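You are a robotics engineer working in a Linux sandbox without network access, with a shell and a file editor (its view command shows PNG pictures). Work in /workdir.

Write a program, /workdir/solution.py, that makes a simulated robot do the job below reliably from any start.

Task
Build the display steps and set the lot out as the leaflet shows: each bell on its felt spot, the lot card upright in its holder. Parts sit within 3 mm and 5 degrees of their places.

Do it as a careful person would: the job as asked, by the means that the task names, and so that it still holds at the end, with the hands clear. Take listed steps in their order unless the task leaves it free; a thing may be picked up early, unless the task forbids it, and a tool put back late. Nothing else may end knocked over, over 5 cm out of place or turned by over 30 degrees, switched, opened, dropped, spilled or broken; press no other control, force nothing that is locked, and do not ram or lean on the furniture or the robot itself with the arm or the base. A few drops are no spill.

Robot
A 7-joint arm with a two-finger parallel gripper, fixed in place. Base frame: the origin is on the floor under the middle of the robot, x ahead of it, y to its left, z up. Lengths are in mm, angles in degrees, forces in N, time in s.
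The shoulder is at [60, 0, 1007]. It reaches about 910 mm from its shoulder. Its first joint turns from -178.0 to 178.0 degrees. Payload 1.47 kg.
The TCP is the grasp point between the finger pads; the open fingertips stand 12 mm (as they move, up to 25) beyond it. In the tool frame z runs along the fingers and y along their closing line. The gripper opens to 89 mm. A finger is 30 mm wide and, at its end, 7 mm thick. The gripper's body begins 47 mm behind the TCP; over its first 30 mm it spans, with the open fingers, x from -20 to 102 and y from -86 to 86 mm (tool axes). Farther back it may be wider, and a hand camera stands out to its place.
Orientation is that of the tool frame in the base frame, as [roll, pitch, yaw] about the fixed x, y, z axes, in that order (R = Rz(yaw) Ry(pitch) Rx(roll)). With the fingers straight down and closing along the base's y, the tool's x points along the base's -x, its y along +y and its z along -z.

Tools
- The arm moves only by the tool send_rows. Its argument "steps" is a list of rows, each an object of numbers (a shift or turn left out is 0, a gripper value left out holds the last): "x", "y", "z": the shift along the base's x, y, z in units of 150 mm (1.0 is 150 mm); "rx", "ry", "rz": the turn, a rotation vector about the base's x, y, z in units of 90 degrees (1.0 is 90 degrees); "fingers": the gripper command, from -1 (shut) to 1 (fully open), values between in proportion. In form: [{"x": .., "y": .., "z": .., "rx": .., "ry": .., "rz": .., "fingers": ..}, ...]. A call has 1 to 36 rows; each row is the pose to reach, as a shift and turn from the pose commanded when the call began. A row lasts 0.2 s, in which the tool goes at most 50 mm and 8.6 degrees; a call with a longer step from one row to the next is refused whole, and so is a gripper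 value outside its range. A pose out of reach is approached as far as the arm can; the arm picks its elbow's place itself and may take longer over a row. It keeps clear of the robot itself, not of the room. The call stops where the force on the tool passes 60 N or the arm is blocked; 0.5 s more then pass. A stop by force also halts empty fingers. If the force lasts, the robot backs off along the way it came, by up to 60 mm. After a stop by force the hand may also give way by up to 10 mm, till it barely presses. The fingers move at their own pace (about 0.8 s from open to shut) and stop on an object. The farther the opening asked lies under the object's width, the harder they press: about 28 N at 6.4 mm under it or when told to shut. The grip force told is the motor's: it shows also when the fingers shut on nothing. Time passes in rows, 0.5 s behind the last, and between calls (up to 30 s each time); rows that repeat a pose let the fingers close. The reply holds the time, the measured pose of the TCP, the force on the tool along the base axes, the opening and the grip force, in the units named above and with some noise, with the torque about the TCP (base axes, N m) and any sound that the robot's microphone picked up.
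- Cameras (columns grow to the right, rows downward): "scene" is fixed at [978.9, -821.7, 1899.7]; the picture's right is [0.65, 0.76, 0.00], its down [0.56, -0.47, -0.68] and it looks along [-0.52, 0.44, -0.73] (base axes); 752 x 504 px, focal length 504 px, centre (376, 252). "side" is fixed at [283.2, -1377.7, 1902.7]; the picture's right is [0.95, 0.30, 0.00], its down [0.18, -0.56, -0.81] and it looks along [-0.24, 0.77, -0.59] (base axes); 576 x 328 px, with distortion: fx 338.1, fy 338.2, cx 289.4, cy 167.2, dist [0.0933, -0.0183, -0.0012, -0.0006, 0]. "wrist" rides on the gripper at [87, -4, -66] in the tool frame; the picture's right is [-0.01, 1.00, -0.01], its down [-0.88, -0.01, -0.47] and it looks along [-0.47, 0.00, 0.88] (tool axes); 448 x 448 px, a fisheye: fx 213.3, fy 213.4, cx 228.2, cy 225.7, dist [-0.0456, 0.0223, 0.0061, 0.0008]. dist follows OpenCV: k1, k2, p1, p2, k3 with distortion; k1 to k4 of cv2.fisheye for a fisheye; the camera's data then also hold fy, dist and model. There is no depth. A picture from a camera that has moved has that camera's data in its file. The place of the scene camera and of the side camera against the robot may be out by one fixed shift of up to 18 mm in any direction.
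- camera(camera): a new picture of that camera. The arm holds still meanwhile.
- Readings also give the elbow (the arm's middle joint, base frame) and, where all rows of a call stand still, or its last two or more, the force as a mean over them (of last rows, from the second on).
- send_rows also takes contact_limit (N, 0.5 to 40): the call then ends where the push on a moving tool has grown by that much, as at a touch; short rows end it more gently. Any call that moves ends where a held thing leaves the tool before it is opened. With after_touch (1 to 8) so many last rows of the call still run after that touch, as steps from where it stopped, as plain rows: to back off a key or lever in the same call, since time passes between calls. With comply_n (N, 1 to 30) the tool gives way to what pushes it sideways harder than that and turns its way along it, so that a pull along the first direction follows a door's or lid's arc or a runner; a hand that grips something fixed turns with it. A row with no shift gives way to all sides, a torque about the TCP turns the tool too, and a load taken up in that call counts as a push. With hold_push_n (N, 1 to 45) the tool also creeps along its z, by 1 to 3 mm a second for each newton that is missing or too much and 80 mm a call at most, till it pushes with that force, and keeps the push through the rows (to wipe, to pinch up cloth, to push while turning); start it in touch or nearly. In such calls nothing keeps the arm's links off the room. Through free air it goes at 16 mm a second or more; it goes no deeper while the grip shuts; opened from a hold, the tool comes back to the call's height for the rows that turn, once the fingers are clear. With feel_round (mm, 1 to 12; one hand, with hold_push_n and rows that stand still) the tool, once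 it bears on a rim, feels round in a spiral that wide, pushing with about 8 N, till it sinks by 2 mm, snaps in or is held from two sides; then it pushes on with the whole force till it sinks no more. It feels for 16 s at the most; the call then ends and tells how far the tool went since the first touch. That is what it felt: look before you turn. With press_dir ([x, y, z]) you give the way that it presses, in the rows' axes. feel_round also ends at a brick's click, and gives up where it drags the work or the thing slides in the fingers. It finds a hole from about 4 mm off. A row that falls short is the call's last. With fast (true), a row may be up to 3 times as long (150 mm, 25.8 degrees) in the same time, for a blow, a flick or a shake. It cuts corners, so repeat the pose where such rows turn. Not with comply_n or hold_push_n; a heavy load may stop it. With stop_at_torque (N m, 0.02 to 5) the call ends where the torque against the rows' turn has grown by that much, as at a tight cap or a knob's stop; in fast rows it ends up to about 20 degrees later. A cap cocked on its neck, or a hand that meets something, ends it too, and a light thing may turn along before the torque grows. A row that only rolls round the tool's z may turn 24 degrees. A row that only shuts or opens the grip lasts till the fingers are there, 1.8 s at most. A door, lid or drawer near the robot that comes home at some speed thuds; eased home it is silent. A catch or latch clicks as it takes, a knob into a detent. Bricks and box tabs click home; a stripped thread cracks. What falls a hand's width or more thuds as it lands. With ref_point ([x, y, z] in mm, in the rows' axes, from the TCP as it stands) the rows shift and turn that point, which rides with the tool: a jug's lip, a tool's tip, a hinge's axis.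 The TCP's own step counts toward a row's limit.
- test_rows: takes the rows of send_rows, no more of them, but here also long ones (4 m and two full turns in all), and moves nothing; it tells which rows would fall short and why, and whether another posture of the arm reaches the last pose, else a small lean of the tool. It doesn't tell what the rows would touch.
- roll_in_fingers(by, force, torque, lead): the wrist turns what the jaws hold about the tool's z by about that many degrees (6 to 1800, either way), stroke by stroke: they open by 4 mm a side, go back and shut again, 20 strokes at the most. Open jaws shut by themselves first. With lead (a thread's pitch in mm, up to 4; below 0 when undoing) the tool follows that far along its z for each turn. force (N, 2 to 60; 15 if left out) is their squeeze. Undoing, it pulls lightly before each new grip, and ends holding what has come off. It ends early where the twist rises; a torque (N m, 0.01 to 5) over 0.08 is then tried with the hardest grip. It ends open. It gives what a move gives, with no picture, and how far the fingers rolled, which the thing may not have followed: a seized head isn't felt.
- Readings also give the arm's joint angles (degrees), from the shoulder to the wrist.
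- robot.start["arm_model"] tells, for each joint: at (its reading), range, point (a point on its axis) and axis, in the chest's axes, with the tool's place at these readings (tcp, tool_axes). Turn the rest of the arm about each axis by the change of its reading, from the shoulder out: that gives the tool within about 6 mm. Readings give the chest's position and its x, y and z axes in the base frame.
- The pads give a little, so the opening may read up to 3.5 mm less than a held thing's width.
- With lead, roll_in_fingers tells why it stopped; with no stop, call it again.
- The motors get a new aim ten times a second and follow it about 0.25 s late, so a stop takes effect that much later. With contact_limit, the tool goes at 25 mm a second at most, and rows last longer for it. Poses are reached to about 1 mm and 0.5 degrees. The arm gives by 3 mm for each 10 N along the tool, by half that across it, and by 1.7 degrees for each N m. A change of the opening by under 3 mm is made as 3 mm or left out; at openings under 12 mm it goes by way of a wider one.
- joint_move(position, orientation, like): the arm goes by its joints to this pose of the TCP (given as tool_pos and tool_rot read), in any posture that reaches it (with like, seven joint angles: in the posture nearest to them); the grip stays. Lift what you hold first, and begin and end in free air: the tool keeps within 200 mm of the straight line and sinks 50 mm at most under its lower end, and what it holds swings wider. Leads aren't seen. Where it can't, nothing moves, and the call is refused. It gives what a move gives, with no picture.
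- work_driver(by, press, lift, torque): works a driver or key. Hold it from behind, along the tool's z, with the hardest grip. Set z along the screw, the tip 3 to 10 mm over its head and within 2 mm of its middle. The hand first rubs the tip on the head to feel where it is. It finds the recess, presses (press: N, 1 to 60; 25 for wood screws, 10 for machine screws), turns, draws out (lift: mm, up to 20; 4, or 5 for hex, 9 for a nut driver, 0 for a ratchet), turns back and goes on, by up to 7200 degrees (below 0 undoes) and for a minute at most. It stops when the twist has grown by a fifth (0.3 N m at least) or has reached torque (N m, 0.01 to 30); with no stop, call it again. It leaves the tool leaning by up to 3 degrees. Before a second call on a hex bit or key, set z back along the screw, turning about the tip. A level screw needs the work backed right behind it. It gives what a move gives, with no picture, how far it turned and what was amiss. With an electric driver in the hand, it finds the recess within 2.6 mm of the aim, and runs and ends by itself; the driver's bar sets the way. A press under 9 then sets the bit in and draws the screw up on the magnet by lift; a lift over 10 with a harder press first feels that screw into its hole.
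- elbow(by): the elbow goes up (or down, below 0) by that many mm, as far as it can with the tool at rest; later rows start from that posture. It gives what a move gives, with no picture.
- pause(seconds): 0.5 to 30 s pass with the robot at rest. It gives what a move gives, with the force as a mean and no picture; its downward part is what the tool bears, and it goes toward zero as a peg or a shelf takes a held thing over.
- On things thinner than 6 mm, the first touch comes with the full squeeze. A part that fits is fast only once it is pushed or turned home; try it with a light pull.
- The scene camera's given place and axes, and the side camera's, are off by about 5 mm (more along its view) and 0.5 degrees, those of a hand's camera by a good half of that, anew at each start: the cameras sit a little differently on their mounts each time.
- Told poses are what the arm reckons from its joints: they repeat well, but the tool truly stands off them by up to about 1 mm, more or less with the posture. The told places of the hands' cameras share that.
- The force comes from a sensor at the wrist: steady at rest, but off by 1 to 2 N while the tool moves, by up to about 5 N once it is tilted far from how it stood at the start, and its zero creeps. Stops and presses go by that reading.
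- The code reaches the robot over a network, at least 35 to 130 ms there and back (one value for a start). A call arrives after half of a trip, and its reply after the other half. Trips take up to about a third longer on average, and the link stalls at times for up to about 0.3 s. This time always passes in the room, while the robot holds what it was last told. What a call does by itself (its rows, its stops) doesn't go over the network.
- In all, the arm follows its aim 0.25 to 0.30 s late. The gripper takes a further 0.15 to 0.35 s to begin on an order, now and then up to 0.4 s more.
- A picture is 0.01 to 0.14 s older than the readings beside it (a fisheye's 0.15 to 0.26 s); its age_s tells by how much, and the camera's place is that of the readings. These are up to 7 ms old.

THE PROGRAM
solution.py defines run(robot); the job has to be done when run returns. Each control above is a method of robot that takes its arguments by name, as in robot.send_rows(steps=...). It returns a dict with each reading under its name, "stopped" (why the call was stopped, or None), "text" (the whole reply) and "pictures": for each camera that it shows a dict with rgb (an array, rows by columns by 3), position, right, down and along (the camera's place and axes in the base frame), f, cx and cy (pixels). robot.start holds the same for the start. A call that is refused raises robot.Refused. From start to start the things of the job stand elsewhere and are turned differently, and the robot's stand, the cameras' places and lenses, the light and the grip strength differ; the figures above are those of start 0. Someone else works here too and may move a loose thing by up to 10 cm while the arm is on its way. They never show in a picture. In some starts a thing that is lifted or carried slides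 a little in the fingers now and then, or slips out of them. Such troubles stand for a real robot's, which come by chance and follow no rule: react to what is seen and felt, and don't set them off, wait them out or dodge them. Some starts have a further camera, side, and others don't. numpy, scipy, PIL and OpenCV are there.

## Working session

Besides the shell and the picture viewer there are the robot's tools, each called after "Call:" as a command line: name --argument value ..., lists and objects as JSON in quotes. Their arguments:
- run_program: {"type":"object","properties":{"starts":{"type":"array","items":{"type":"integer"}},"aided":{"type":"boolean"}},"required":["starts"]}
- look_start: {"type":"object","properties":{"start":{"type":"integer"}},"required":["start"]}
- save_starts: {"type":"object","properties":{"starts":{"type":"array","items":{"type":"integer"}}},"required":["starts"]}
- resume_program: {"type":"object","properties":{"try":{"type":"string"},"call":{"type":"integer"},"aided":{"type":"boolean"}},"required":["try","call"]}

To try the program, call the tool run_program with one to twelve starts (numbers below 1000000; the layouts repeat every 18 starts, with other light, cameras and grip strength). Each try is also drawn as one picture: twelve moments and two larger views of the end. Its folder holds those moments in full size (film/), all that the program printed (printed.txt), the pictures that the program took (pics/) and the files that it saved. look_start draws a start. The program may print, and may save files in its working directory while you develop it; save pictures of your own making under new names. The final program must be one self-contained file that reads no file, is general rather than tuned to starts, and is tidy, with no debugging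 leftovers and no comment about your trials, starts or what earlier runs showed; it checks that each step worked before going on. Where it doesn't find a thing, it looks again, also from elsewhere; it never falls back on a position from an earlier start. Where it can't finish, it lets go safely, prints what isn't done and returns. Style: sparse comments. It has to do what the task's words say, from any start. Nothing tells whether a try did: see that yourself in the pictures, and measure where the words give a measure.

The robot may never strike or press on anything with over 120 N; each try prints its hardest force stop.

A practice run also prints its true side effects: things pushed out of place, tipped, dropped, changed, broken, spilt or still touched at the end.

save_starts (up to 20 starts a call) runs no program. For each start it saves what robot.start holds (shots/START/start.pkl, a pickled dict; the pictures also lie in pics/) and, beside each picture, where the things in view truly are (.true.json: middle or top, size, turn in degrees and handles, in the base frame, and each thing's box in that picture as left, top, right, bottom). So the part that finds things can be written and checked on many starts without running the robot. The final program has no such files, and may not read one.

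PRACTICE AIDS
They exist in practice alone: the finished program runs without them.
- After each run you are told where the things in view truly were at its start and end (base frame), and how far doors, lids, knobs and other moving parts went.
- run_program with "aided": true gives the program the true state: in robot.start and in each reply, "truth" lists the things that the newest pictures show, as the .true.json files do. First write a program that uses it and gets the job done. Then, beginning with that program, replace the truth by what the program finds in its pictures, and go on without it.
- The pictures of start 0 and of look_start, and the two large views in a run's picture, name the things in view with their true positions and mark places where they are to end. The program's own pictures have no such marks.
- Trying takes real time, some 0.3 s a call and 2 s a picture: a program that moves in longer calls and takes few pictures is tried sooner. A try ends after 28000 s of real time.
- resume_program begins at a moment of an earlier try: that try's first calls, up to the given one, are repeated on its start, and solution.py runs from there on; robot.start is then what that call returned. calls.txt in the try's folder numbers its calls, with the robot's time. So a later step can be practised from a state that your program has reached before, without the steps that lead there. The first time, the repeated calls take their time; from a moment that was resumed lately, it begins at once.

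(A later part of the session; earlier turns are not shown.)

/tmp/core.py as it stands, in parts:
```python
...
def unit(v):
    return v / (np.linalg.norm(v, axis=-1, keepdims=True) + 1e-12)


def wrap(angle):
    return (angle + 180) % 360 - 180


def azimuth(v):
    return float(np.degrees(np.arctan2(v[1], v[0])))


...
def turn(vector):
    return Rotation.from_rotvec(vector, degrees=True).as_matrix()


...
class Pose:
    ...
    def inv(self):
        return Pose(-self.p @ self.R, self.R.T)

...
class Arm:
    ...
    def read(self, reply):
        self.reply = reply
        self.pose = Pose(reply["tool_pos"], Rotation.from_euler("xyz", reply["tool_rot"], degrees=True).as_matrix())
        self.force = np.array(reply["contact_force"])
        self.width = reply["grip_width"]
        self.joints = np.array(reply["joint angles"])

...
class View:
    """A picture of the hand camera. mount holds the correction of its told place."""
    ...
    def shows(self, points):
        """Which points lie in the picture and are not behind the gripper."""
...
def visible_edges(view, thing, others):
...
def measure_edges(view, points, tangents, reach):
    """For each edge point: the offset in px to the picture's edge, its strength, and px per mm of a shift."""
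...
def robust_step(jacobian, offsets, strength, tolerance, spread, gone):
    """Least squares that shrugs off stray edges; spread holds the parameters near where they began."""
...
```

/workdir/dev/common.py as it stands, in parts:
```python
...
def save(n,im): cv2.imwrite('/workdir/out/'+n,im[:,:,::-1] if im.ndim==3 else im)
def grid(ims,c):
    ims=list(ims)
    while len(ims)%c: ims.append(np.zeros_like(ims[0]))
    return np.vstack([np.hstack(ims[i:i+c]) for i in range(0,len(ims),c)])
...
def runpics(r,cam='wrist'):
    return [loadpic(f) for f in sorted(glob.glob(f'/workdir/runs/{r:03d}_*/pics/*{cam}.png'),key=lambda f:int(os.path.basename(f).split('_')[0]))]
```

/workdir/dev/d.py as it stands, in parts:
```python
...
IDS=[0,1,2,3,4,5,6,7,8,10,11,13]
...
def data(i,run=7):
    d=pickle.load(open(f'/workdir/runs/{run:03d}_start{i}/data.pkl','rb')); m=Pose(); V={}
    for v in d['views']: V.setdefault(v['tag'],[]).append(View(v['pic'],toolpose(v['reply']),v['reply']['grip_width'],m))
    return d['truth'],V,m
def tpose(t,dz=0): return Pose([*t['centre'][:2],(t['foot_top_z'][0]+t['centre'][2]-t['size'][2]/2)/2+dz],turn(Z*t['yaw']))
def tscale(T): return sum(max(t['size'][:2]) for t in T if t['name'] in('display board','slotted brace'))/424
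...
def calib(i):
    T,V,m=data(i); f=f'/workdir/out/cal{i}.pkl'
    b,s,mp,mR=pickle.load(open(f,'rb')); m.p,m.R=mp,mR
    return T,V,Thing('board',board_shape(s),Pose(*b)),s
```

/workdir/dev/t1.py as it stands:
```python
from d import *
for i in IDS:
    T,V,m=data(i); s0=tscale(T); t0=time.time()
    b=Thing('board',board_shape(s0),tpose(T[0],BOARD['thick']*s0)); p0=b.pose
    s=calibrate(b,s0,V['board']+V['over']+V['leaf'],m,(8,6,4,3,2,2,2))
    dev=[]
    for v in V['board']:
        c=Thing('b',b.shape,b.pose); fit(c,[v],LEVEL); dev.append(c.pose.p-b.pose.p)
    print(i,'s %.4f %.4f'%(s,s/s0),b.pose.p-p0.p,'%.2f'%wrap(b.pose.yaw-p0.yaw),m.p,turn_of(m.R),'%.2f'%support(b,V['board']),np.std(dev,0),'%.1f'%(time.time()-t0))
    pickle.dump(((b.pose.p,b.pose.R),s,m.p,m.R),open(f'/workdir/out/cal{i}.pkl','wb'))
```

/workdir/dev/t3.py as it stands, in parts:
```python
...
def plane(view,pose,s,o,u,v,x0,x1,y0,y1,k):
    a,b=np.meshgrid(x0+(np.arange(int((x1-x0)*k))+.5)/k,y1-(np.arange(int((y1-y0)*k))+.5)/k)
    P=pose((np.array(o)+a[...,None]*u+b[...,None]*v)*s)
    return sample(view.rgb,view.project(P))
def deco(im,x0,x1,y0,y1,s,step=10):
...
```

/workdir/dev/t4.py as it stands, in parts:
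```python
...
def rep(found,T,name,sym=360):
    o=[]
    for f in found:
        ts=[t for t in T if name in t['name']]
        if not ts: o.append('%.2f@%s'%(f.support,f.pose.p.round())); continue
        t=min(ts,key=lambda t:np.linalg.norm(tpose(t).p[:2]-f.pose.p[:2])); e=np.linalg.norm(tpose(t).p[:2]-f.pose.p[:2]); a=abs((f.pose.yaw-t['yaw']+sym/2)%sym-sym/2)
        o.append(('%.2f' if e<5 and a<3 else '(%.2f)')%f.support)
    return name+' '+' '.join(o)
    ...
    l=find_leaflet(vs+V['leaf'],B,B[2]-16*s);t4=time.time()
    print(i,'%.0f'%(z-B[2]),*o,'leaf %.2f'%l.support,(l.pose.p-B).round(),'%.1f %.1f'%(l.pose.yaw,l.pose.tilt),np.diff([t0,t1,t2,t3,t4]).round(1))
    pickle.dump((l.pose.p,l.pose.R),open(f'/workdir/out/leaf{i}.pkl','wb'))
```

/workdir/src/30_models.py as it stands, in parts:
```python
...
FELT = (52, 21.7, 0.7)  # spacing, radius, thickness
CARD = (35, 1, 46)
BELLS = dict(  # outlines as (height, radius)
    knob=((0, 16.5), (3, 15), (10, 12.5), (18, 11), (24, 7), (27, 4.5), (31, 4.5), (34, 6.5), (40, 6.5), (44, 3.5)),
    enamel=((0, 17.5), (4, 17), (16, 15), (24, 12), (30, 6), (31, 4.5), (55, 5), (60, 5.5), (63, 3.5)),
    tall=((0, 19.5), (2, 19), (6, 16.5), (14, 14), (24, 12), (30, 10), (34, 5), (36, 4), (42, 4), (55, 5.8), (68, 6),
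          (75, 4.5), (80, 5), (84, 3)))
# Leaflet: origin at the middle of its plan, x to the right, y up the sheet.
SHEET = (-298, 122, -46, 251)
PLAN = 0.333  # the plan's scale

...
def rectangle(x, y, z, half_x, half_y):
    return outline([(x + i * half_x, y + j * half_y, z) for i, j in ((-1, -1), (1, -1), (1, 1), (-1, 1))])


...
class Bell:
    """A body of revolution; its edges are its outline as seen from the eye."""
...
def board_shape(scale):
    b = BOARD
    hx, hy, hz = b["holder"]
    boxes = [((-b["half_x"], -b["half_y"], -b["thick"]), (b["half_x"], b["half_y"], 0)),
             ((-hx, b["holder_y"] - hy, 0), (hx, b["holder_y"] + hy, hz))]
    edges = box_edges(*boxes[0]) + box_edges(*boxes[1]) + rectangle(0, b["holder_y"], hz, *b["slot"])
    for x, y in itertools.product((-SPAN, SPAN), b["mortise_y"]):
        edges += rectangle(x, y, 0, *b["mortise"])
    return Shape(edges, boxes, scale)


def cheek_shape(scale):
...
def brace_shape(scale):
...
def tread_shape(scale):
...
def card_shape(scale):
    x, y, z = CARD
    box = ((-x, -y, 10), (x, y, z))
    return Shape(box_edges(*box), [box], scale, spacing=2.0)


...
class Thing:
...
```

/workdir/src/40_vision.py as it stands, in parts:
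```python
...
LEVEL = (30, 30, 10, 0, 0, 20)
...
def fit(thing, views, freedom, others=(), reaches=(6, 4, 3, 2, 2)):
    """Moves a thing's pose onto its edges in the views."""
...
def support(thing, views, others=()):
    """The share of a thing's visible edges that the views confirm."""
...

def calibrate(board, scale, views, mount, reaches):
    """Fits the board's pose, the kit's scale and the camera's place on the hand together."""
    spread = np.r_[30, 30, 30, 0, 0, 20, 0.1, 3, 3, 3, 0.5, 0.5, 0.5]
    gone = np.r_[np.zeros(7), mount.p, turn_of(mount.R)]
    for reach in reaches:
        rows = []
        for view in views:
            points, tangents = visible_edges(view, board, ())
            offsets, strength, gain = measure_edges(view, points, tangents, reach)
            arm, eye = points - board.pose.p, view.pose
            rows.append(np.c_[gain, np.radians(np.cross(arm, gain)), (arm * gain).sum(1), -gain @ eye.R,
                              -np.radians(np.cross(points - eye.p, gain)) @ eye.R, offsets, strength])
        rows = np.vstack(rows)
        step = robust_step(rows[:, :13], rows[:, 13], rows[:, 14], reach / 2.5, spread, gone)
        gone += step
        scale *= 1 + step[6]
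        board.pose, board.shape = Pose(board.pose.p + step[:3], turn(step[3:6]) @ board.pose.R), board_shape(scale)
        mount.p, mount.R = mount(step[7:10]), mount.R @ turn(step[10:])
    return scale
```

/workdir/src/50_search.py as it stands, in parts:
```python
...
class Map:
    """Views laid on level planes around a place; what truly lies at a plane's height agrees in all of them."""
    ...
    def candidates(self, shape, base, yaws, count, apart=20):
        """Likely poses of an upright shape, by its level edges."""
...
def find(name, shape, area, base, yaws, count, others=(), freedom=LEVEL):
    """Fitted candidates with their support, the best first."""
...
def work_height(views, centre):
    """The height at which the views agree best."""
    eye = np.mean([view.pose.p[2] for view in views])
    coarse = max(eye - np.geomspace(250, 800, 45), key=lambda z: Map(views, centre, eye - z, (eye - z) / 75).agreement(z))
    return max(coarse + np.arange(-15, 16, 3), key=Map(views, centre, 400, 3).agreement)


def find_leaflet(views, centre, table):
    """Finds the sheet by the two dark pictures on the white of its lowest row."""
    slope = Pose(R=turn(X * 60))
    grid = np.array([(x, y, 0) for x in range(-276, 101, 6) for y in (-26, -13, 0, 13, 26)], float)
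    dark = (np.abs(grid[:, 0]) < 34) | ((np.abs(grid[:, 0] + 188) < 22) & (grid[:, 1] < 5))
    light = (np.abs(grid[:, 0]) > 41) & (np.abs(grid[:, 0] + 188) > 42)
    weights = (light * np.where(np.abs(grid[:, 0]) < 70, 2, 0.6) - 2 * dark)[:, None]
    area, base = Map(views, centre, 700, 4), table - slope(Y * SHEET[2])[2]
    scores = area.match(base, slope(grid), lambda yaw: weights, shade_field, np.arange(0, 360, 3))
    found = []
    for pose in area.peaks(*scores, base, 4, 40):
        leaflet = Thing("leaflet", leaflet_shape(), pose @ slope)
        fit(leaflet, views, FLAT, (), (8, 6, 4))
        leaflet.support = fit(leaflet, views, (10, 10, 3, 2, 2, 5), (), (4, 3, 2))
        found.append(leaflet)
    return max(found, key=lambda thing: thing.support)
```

View /workdir/out/a.png

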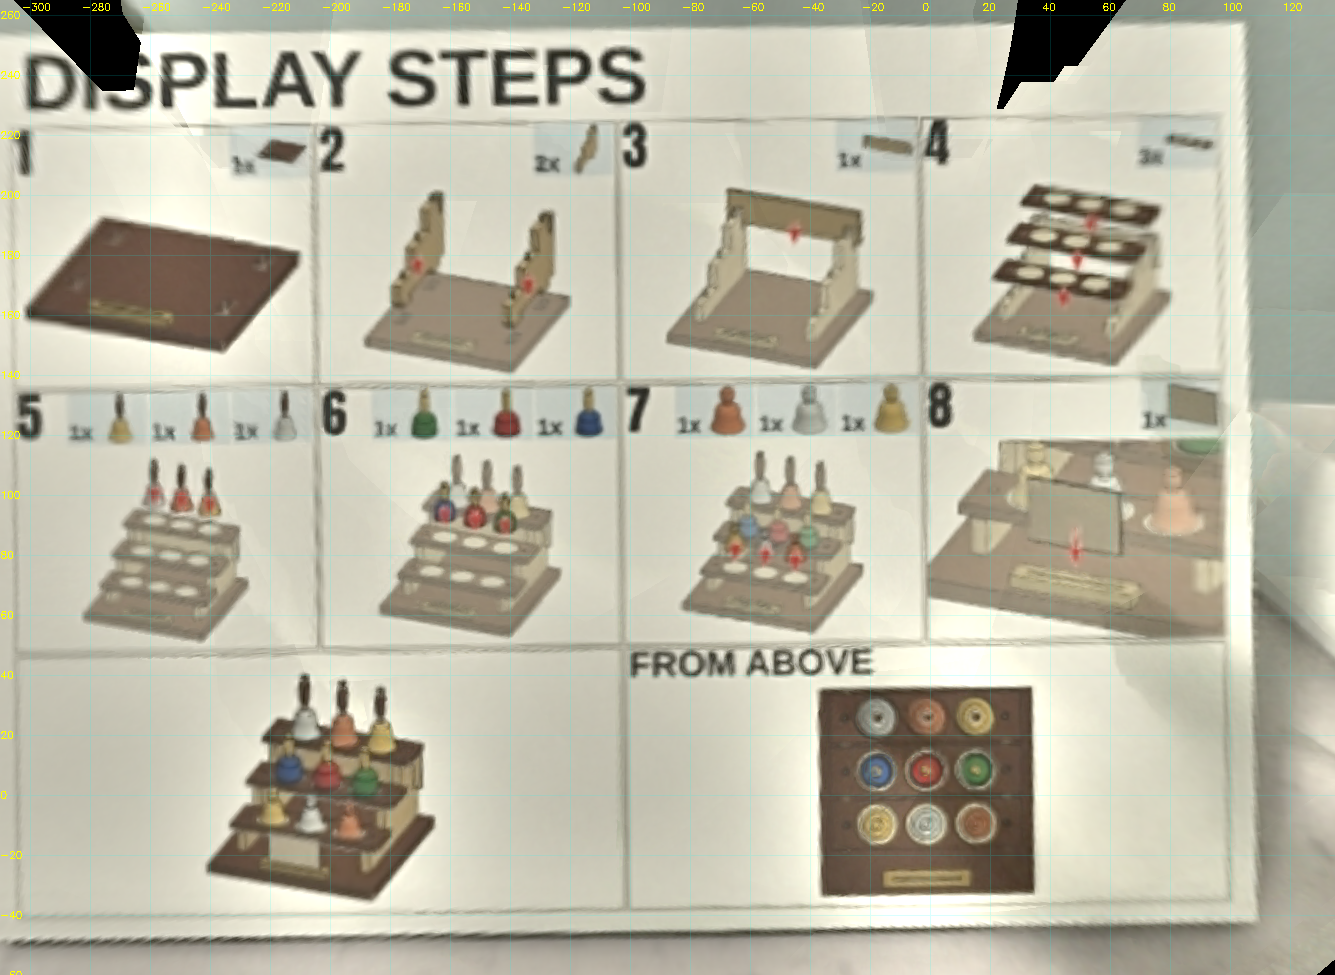

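```bash
cd /workdir; python3 - <<'E'
p='src/30_models.py'; s=open(p).read()
s=s.replace("SHEET = (-298, 122, -46, 251)","SHEET = (-310, 110, -45, 252)").replace("PLAN = 0.333","PLAN = 0.319")
s=s.replace('edges += rectangle(x, y, 0, *b["mortise"])','edges += rectangle(x, y, 0, *b["mortise"]) * 2')
open(p,'w').write(s)
p='src/40_vision.py'; s=open(p).read()
s=s.replace("def calibrate(board, scale, views, mount, reaches):","def calibrate(board, scale, views, reaches, loose=1.0):")
s=s.replace("    spread = np.r_[30, 30, 30, 0, 0, 20, 0.1, 3, 3, 3, 0.5, 0.5, 0.5]\n","    mount = views[0].mount\n    spread = np.r_[30, 30, 30, 0, 0, 20, 0.1, loose * np.array([3, 3, 5, 0.4, 0.4, 0.4])]\n")
s=s.replace("mount.R @ turn(step[10:])\n    return scale","mount.R @ turn(step[10:])\n    board.support = support(board, views)\n    return scale")
open(p,'w').write(s)
p='src/50_search.py'; s=open(p).read()
s=s.replace("+ 188","+ 202").replace("range(-276, 101, 6)","range(-288, 95, 6)")
s=s.replace("shade_field, np.arange(0, 360, 3))","shade_field, azimuth(centre) - np.arange(0, 180, 2))")
s=s.replace("(10, 10, 3, 2, 2, 5)","LEVEL")
s=s.replace('''def find_leaflet''','''def find_board(views):
    """The board and the kit's scale, before anything about the place is known."""
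    centre = np.mean([view.pose.p for view in views], 0)
    height, found = work_height(views, centre), []
    for guess in (0.93, 0.99):
        for pose in Map(views, centre, 600, 3.5).candidates(board_shape(guess), height + 4, np.arange(0, 360, 3), 2, 60):
            for quarter in (0, 90, 180, 270):
                board = Thing("board", board_shape(guess), pose @ Pose(R=turn(Z * quarter)))
                found.append((board, calibrate(board, guess, views, (6, 5, 4, 3, 2), loose=0)))
    return max(found, key=lambda pair: pair[0].support)


def find_leaflet''')
open(p,'w').write(s)
E
sed -i "s/V\['leaf'\],m,/V['leaf'],/" dev/t1.py
cat > dev/t8.py <<'E'
from d import *
from t4 import rep
from t3 import plane
ims=[]
for i in IDS:
    T,V,m=data(i); t0=time.time(); vs=V['over']
    f,s0=find_board(vs); t1=time.time()
    o=['b %.2f %s %.1f %.3f'%(f.support,(f.pose.p-tpose(T[0],16).p).round(),wrap(f.pose.yaw-T[0]['yaw']),s0/tscale(T))]
    T,V,b,s=calib(i); vs=V['over']; B=b.pose.p
    A=Map(vs,B,600,2.5)
    tr=find('t',tread_shape(s),A,B[2]-2*s,np.arange(0,180,2),4)
    o.append(rep(tr,T,'tread',180))
    o.append(rep(find('t',cheek_shape(s),A,B[2]-10*s,np.arange(0,360,3),3),T,'cheek'))
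    l=find_leaflet(vs+V['leaf'],B,B[2]-16*s)
    tr=tr[:3]; A=Map(V['tread']+V['over2'],np.mean([t.pose.p for t in tr],0),250,1.5)
    for t in tr: fit(t,A.views,LEVEL)
    o.append(rep(find('t',brace_shape(s),A,B[2]-10*s,np.arange(0,180,1.5),3,tr),T,'brace',180))
    c=find('t',card_shape(s),A,B[2]-10*s,np.arange(0,180,3),8,tr)
    print(i,*o,'leaf %.2f'%l.support,'card',['%.2f %s'%(x.support,tr[0].pose.inv(x.pose.p).round()) for x in c[:2]],'%.0f'%(time.time()-t0))
    pickle.dump((l.pose.p,l.pose.R),open(f'/workdir/out/leaf{i}.pkl','wb'))
    im=plane(V['leaf'][0],l.pose,1,0*X,X,Y,-45,45,-45,45,3); ims.append((255*(im/im.max())**.8).astype(np.uint8))
save('a.png',grid(ims,6))
E
cd dev; python3 t8.py
```

```text
0 b 0.65 [ 5. -1. -5.] 0.6 1.005 tread 0.80 0.77 0.75 (0.52) cheek 0.70 0.70 (0.43) brace 0.76 (0.55) (0.29) leaf 0.89 card ['0.85 [-130.  -96.   -8.]', '0.69 [ 37.  24. -21.]'] 21
1 b 0.75 [ 1. -1. -1.] -0.3 0.998 tread 0.75 0.74 0.72 (0.46) cheek 0.66 0.60 (0.40) brace 0.74 (0.64) (0.29) leaf 0.85 card ['0.74 [-130.   41.   -8.]', '0.67 [-68. 155. -11.]'] 21
2 b 0.88 [-1. -2. -5.] -0.6 0.994 tread 0.78 0.77 0.74 (0.52) cheek 0.81 0.69 (0.34) brace 0.82 (0.48) (0.31) leaf 0.92 card ['0.61 [ -66. -192.   -9.]', '0.56 [-84.  13.  -6.]'] 20
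3 b 0.83 [ 4.  4. -7.] -0.5 1.005 tread 0.73 0.73 0.72 (0.54) cheek 0.75 0.70 (0.51) brace 0.77 (0.64) (0.38) leaf 0.94 card ['0.80 [-124.  -91.   -9.]', '0.66 [ 18.  22. -18.]'] 21
4 b 0.69 [-0.  7.  6.] -0.1 0.993 tread 0.77 0.75 0.73 (0.53) cheek 0.76 0.68 (0.47) brace 0.75 (0.55) (0.22) leaf 0.81 card ['0.90 [-127.  -93.   -3.]', '0.61 [ -67. -197.   -6.]'] 20
5 b 0.82 [ 7.  5. -1.] -0.1 1.014 tread 0.74 0.70 0.67 (0.48) cheek 0.78 0.73 (0.51) brace 0.78 (0.52) (0.16) leaf 0.88 card ['0.72 [-140.  -87.   -9.]', '0.55 [  11. -200.   -7.]'] 20
6 b 0.80 [ 3.  2. -2.] -0.3 1.002 tread 0.74 0.70 0.69 (0.52) cheek 0.76 0.70 (0.53) brace 0.80 (0.28) (0.25) leaf 0.83 card ['0.76 [-126.  -22.   -9.]', '0.55 [ -48. -125.   -8.]'] 20
7 b 0.82 [  4.   4. -10.] 0.4 1.009 tread 0.76 0.75 0.72 (0.51) cheek 0.71 0.66 (0.39) brace 0.82 (0.35) (0.27) leaf 0.91 card ['0.57 [ -53. -199.   -6.]', '0.57 [  54. -201.   -6.]'] 22
8 b 0.78 [-2.  5. -1.] 0.2 1.000 tread 0.79 0.75 0.75 (0.53) cheek 0.74 0.71 (0.50) brace 0.85 (0.39) (0.29) leaf 0.83 card ['0.51 [ 30. -54.  -7.]', '0.50 [-51. 174. -10.]'] 20
10 b 0.85 [ 0. -0. -1.] 0.5 0.996 tread 0.82 0.76 0.74 (0.52) cheek 0.74 0.66 (0.31) brace 0.81 (0.42) (0.32) leaf 0.84 card ['0.81 [-126.   47.   -8.]', '0.67 [-58. 165. -20.]'] 19
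11 b 0.85 [ 4. -2. -2.] 0.1 1.003 tread 0.77 0.75 0.73 (0.54) cheek 0.80 0.75 (0.41) brace 0.81 (0.37) (0.28) leaf 0.91 card ['0.56 [ 49. -53.  -8.]', '0.54 [ -0. -52.  -6.]'] 20
13 b 0.65 [ 2.  6. -5.] -0.4 1.008 tread 0.73 0.71 0.69 (0.46) cheek 0.78 0.71 (0.42) brace 0.79 (0.55) (0.20) leaf 0.90 card ['0.71 [-134.   61.   -9.]', '0.59 [-71. -49.  -9.]'] 20
```

View /workdir/out/a.png

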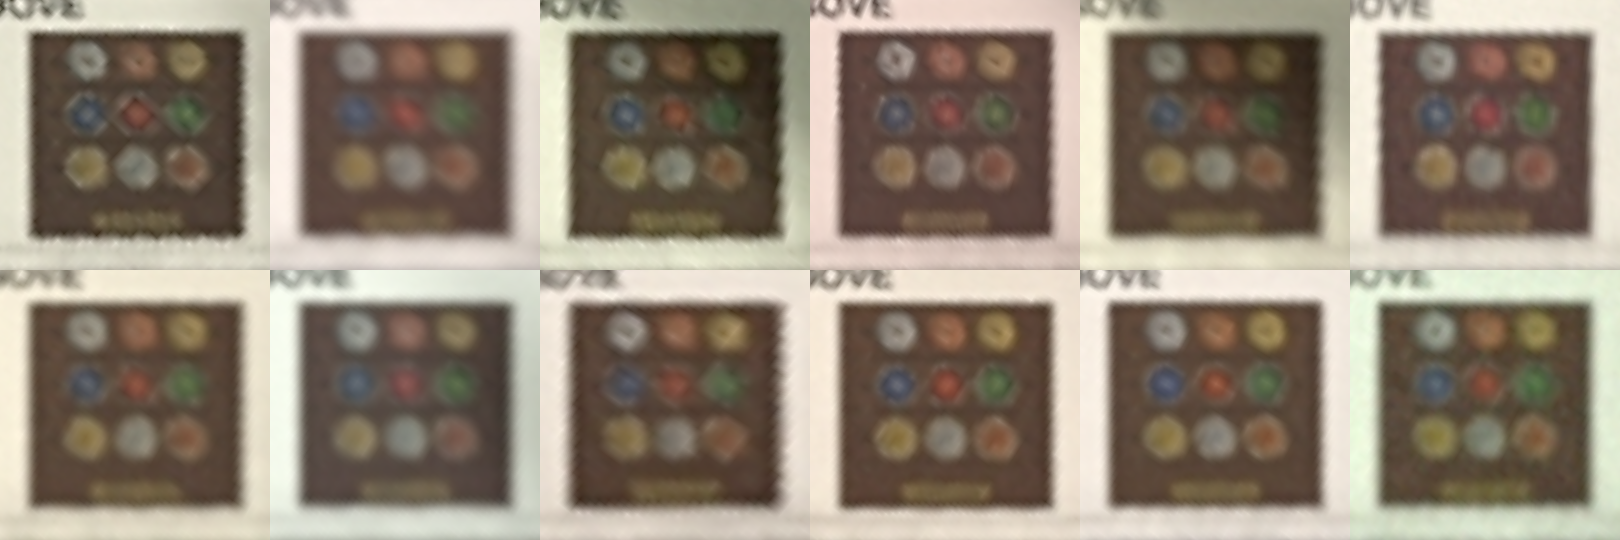

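```bash
cd /workdir/dev; cat > t9.py <<'E'
from d import *
from t3 import plane,deco
import collections
ims=[];acc=collections.defaultdict(list)
for i in (0,3,4,6,10,13):
    T,V,b,s=calib(i); B=b.pose.p
    tr=[Thing('t',tread_shape(s),tpose(t)) for t in T if 'tread' in t['name']]
    A=Map(V['tread']+V['over2'],np.mean([t.pose.p for t in tr],0),200,1.5)
    c=find('t',card_shape(s),A,B[2]-8*s,np.arange(0,180,3),8,tr)[0]
    vs=V['tread']+V['board']+V['over2']
    if i==0:
        m=vs[0].mount; hand=vs[0].tool.inv@vs[0].told
        for p in runpics(5)[9:18]:
            v=View(p,None,89,m); v.tool=v.told@hand.inv; vs.append(v)
    print(fit(c,vs,(5,5,5,5,5,5)),(c.pose.p[2]-B[2])/s,c.pose.tilt)
    t=c
    for v in vs:
        p,tg=visible_edges(v,t,tr); o,st,g=measure_edges(v,p,tg,3)
        lp=t.pose.inv(p)/s; lt=tg@t.pose.R; lg=g@t.pose.R*s
        for a,d,gg,oo,ss in zip(lp,lt,lg,o,st):
            ax=np.abs(d).argmax();o2=[j for j in range(3) if j!=ax]
            for j in (0,1):
                if a[j]<0: a[j]*=-1; gg[j]*=-1
            acc[('xyz'[ax],round(a[o2[0]],1),round(a[o2[1]],1))].append([*gg[o2],oo,ss])
    if i in (0,4):
      for sg in (1,-1):
        ok=[v for v in vs if v.shows(c.pose([[0,0,45.],[0,0,0]])).all()]
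        v=max(ok,key=lambda v:sg*c.pose.inv(v.pose.p)[1]/np.linalg.norm(c.pose.inv(v.pose.p))**2)
        ims.append(deco(plane(v,c.pose,s,sg*Y,-sg*X,Z,-45,45,-15,55,5),-45,45,-15,55,5))
      v=min(ok,key=lambda v:abs(c.pose.inv(v.pose.p)[1]))
      ims.append(deco(plane(v,c.pose,s,46*Z,X,Y,-45,45,-35,35,5),-45,45,-35,35,5))
for k,r in sorted(acc.items()):
    r=np.array(r); n=2
    print(f'{k[0]} {k[1]:g},{k[2]:g} n{len(r)} {robust_step(r[:,:n],r[:,n],r[:,n+1],.8,[2]*n,np.zeros(n))}')
save('a.png',grid(ims,3))
E
python3 t9.py
```

```text
0.8520420706078256 -4.679557762356784 0.08878133246974547
0.8141321564333134 -8.411823772979417 1.5106139948444612
0.8284250039970625 -4.618089628969675 1.9065615424060587
0.7368953432586389 -9.036216759066713 2.711246216375117
0.7919169368933486 -8.348261751848408 1.7112695300988463
0.7349240439017403 -4.267608710300925 1.4877123110517274
x 1,46 n1660 [ 0.05 -0.04]
y 35,46 n78 [ 0.14 -0.61]
z 35,1 n1768 [ 0.22 -0.13]
```

View /workdir/out/a.png

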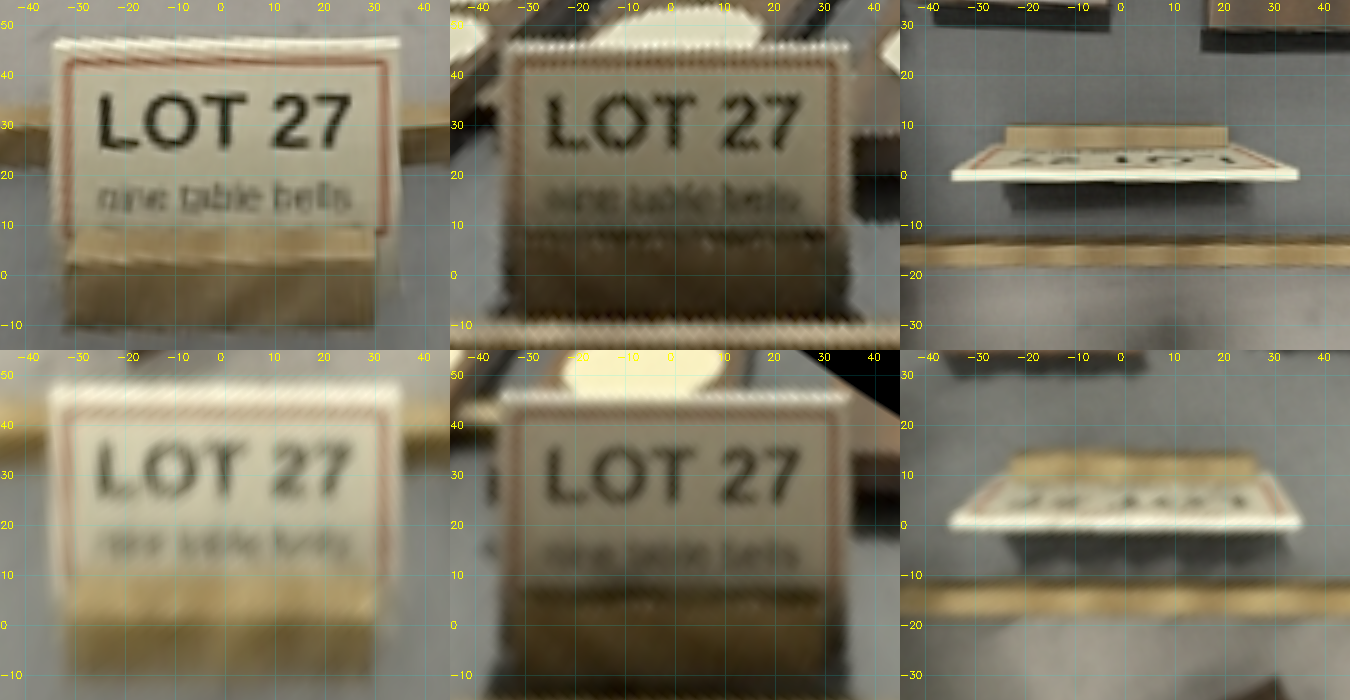

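```bash
cd /workdir; sed -i 's/CARD = (35, 1, 46)/CARD = (35.1, 1, 52)/; s/box = ((-x, -y, 10), (x, y, z))/box = ((-x, -y, 0), (x, y, z))/' src/30_models.py; cd dev; cat > t10.py <<'E'
from d import *
import collections
D={i:calib(i) for i in IDS}
for it in range(4):
  acc=collections.defaultdict(list); sup=collections.defaultdict(list); zs=[]
  for i in IDS:
    T,V,b,s=D[i]; B=b.pose.p; vs=V['bell']+V['cheek']+V['leaf']+V['board'][1:2]+V['board'][-2:]
    ch=[Thing('c',cheek_shape(s),tpose(t)) for t in T if 'cheek' in t['name']]
    bs=[Thing(t['name'],Bell(k,s),tpose(t)) for t in T for k in BELLS if k in t['name']]
    for t in bs:
        sup[t.name].append(fit(t,vs,(5,5,.05,0,0,0),bs+ch,(4,3,2))); zs.append((t.pose.p[2]-B[2])/s)
        H=t.shape.heights
        for v in vs:
            p,tg=visible_edges(v,t,bs+ch); o,st,g=measure_edges(v,p,tg,3); d=p-t.pose.p
            gr=(unit(d*[1,1,0])*g).sum(1)*s
            W=np.array([np.interp(d[:,2],H,e) for e in np.eye(len(H))]).T
            acc[t.shape.kind].append(np.c_[W*gr[:,None],o,st])
  for k,r in acc.items():
    r=np.vstack(r); n=r.shape[1]-2; d=robust_step(r[:,:n],r[:,n],r[:,n+1],1,[.5]*n,np.zeros(n))
    BELLS[k]=tuple((h,round(float(x+e),1)) for (h,x),e in zip(BELLS[k],d))
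print(BELLS,np.mean(zs),np.std(zs)); print({k:(np.min(v).round(2),np.mean(v).round(2)) for k,v in sup.items()})
for i in IDS:
    T,V,b,s=D[i]; B=b.pose.p
    tr=[Thing('t',tread_shape(s),tpose(t)) for t in T if 'tread' in t['name']]
    A=Map(V['tread']+V['over2'],np.mean([t.pose.p for t in tr],0),250,1.5)
    c=find('t',card_shape(s),A,B[2]-10*s,np.arange(0,180,3),12,tr,(30,30,.3,0,0,20))
    print(i,['%.2f %s'%(x.support,tr[0].pose.inv(x.pose.p).round()) for x in c[:3]])
E
python3 t10.py | sed 's/np.float64//g'
```

```text
{'knob': ((0, 16.6), (3, 15.4), (10, 13.4), (18, 12.3), (24, 9.7), (27, 4.6), (31, 5.8), (34, 6.1), (40, 6.4), (44, 0.6)), 'enamel': ((0, 16.6), (4, 16.0), (16, 14.4), (24, 12.7), (30, 5.5), (31, 4.9), (55, 5.9), (60, 5.0), (63, -0.4)), 'tall': ((0, 19.6), (2, 18.5), (6, 17.1), (14, 14.2), (24, 12.9), (30, 11.1), (34, 7.0), (36, 4.6), (42, 4.7), (55, 6.1), (68, 6.2), (75, 5.4), (80, 5.1), (84, 3.6))} -9.636627202738008 0.5770486901212485
{'brass knob bell': ((0.71), (0.77)), 'nickel knob bell': ((0.38), (0.47)), 'copper knob bell': ((0.74), (0.8)), 'blue enamel bell': ((0.73), (0.75)), 'red enamel bell': ((0.75), (0.79)), 'green enamel bell': ((0.73), (0.76)), 'tall nickel bell': ((0.56), (0.65)), 'tall copper bell': ((0.78), (0.81)), 'tall brass bell': ((0.75), (0.81))}
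0 ['0.86 [-130.  -95.   -8.]', '0.52 [-63.  17.  -8.]', '0.51 [   4. -193.   -8.]']
1 ['0.59 [-56.  23.  -8.]', '0.52 [37. 22. -8.]', '0.52 [ -66. -186.   -8.]']
2 ['0.85 [-127.  -93.   -8.]', '0.52 [ -18. -189.   -8.]', '0.51 [ -67. -195.   -7.]']
3 ['0.80 [-122.  -92.   -8.]', '0.56 [  -5. -185.   -9.]', '0.56 [23. 14. -8.]']
4 ['0.85 [-126.  -94.   -8.]', '0.44 [   4. -189.   -8.]', '0.40 [-0. 15. -8.]']
5 ['0.74 [138.  88.  -9.]', '0.52 [-31. 200.  -9.]', '0.51 [ 81. 192.  -9.]']
6 ['0.61 [-115. -103.   -9.]', '0.52 [  18. -188.   -9.]', '0.38 [-13.  13.  -8.]']
7 ['0.79 [-113.  -83.   -8.]', '0.49 [-75. 164.  -8.]', '0.46 [ -53. -192.   -9.]']
8 ['0.86 [-131.  -99.  -10.]', '0.50 [ -18. -198.  -10.]', '0.50 [ -67. -199.  -10.]']
10 ['0.79 [-129.  -96.   -8.]', '0.52 [ -68. -200.   -8.]', '0.51 [   7. -194.   -8.]']
11 ['0.82 [-138.  -89.   -8.]', '0.48 [ -32. -195.   -9.]', '0.47 [-100.   22.   -8.]']
13 ['0.78 [-130.  -98.   -8.]', '0.50 [ -13. -196.   -9.]', '0.44 [-142.  -28.   -8.]']
```

```bash
cd /workdir; ls; ls src dev runs; cat src/10_base.py src/20_arm.py
```

```text
dev
out
pics
runs
shots
solution.py
src
start0
dev:
base0.py
common.py
d.py
t1.py
t10.py
t2.py
t3.py
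t4.py
t5.py
t6.py
t7.py
t8.py
t9.py

runs:
002_start1
003_start0
004_start0
005_start0
006_start0
007_start0
007_start1
007_start10
007_start11
007_start13
007_start2
007_start3
007_start4
007_start5
007_start6
007_start7
007_start8

src:
10_base.py
20_arm.py
30_models.py
40_vision.py
50_search.py
"""Builds the display steps and sets out the bells and the lot card as the leaflet shows."""
import itertools

import cv2
import numpy as np
from scipy import fft, ndimage
from scipy.optimize import linear_sum_assignment
from scipy.spatial.transform import Rotation

X, Y, Z = np.eye(3)


class Trouble(Exception):
    """A step did not work out."""


# ---------------------------------------------------------------- geometry

def unit(v):
    return v / (np.linalg.norm(v, axis=-1, keepdims=True) + 1e-12)


def wrap(angle):
    return (angle + 180) % 360 - 180


def azimuth(v):
    return float(np.degrees(np.arctan2(v[1], v[0])))


def heading(angle):
    return np.array([np.cos(np.radians(angle)), np.sin(np.radians(angle)), 0])


def turn(vector):
    return Rotation.from_rotvec(vector, degrees=True).as_matrix()


def turn_of(matrix):
    return Rotation.from_matrix(matrix).as_rotvec(degrees=True)


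def angle_between(a, b):
    return float(np.degrees(np.arccos(np.clip(unit(a) @ unit(b), -1, 1))))


def downward(camera_side, lean=0):
    """Fingers down with the camera toward an azimuth; lean swings the fingertips that way."""
    return turn(Z * camera_side) @ np.diag([1.0, -1, -1]) @ turn(Y * lean)


class Pose:
    def __init__(self, p=(0, 0, 0), R=None):
        self.p = np.array(p, float)
        self.R = np.eye(3) if R is None else np.array(R, float)

    def __matmul__(self, other):
        return Pose(self(other.p), self.R @ other.R)

    def __call__(self, points):
        return np.asarray(points, float) @ self.R.T + self.p

    def __add__(self, shift):
        return Pose(self.p + shift, self.R)

    @property
    def inv(self):
        return Pose(-self.p @ self.R, self.R.T)

    @property
    def yaw(self):
        return azimuth(self.R[:, 0])

    @property
    def tilt(self):
        return angle_between(self.R[:, 2], Z)


# ---------------------------------------------------------------- arm

OPEN = 89.0


def fingertip(width):
    """How far the fingertips stand beyond the TCP at an opening; they swing on 55 mm links."""
    return np.sqrt(55 ** 2 - (width / 2 - 9) ** 2) - 30.3


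class Kinematics:
    def __init__(self, start):
        model = start["arm_model"]
        chest = np.array(start["chest position"])
        self.zero = np.array(model["at"])
        self.limits = np.array(model["range"])
        self.points = np.array(model["point"]) + chest
        self.axes = unit(np.array(model["axis"]))
        self.tool = Pose(model["tcp"] + chest, turn(turn_of(np.array(model["tool_axes"]).T)))
        self.shoulder = self.points[0]

    def forward(self, joints):
        link, points, axes = Pose(), [], []
        for point, axis, R in zip(self.points, self.axes, turn(self.axes * (joints - self.zero)[:, None])):
            points.append(link(point))
            axes.append(link.R @ axis)
            link = link @ Pose(point - R @ point, R)
        return link @ self.tool, np.array(points), np.array(axes)

    def bearing(self, point):
        return azimuth(point - self.shoulder)

    def solve(self, pose, swing=0.0):
        """Elbow-up joint angles for a pose with the third joint at swing, or None."""
        bearing = self.bearing(pose.p)
        roll = wrap(bearing - azimuth(pose.R[:, 1]) - 90)
        joints = np.array([bearing - swing / 2, 25, swing, 100, 0, 55, roll])
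        free = [0, 1, 3, 4, 5, 6]
        for _ in range(25):
            tool, points, axes = self.forward(joints)
            error = np.r_[(pose.p - tool.p) / 300, np.radians(turn_of(pose.R @ tool.R.T))]
            if np.abs(error).max() < 1e-3:
                joints = wrap(joints)
                inside = np.all(np.abs(joints - self.limits.mean(1)) < np.ptp(self.limits, axis=1) / 2 - 10)
                return joints if inside and joints[3] > 36 and joints[5] > 8 else None
            jacobian = np.vstack([np.cross(axes, tool.p - points).T / 300, axes.T])[:, free]
            step = np.linalg.solve(jacobian.T @ jacobian + 1e-3 * np.eye(6), jacobian.T @ error)
            joints[free] += np.degrees(step) * min(1, 0.4 / np.abs(step).max())
        return None

    def posture(self, *poses):
        """Joint angles for the first pose, in a posture that leads on through the others."""
        for swing in (0, 25, -25, 50, -50):
            path = list(itertools.takewhile(lambda q: q is not None, (self.solve(p, swing) for p in poses)))
            if len(path) == len(poses) and np.ptp(path, axis=0).max() < 100:
                return path[0]
        return None


class Arm:
    def __init__(self, robot):
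        self.robot = robot
        self.kin = Kinematics(robot.start)
        self.read(robot.start)
        self.aim = self.pose

    def read(self, reply):
        self.reply = reply
        self.pose = Pose(reply["tool_pos"], Rotation.from_euler("xyz", reply["tool_rot"], degrees=True).as_matrix())
        self.force = np.array(reply["contact_force"])
        self.width = reply["grip_width"]
        self.joints = np.array(reply["joint angles"])

    def send(self, poses, **options):
        """Runs through poses, one a row. False if the call ended early."""
        for first in range(0, len(poses), 36):
            batch = poses[first:first + 36]
            rows = [np.r_[(p.p - self.aim.p) / 150, turn_of(p.R @ self.aim.R.T) / 90] for p in batch]
            steps = [dict(zip(("x", "y", "z", "rx", "ry", "rz"), row.tolist())) for row in rows]
            self.read(self.robot.send_rows(steps=steps, **options))
            if self.reply["stopped"] or "out of reach" in self.reply["text"]:
                self.aim = self.pose
                return False
            self.aim = batch[-1]
        return True

    def move(self, *goals, step=30.0, **options):
        """Goes in straight lines, by step mm a row."""
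        poses, last = [], self.aim
        for goal in goals:
            shift, spin = goal.p - last.p, turn_of(goal.R @ last.R.T)
            count = int(max(np.linalg.norm(shift) / step, np.linalg.norm(spin) / 7)) + 1
            poses += [Pose(last.p + shift * k, turn(spin * k) @ last.R) for k in np.arange(1, count + 1) / count]
            last = goal
        return self.send(poses, **options)

    def swing(self, goal, *then):
        """Goes by the joints through free air, into a posture that also serves the poses to come."""
        joints = self.kin.posture(goal, *then)
        if joints is None:
            raise Trouble("a pose is out of reach")
        angles = Rotation.from_matrix(goal.R).as_euler("xyz", degrees=True)
        self.read(self.robot.joint_move(position=goal.p.tolist(), orientation=angles.tolist(), like=joints.tolist()))
        self.aim = self.pose if self.reply["stopped"] else goal
        if self.reply["stopped"]:
            raise Trouble("the arm was stopped on its way")

    def grip(self, width):
        self.read(self.robot.send_rows(steps=[{"fingers": float(np.clip(2 * width / OPEN - 1, -1, 1))}]))

    def rest(self):
        self.read(self.robot.pause(seconds=0.5))
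```

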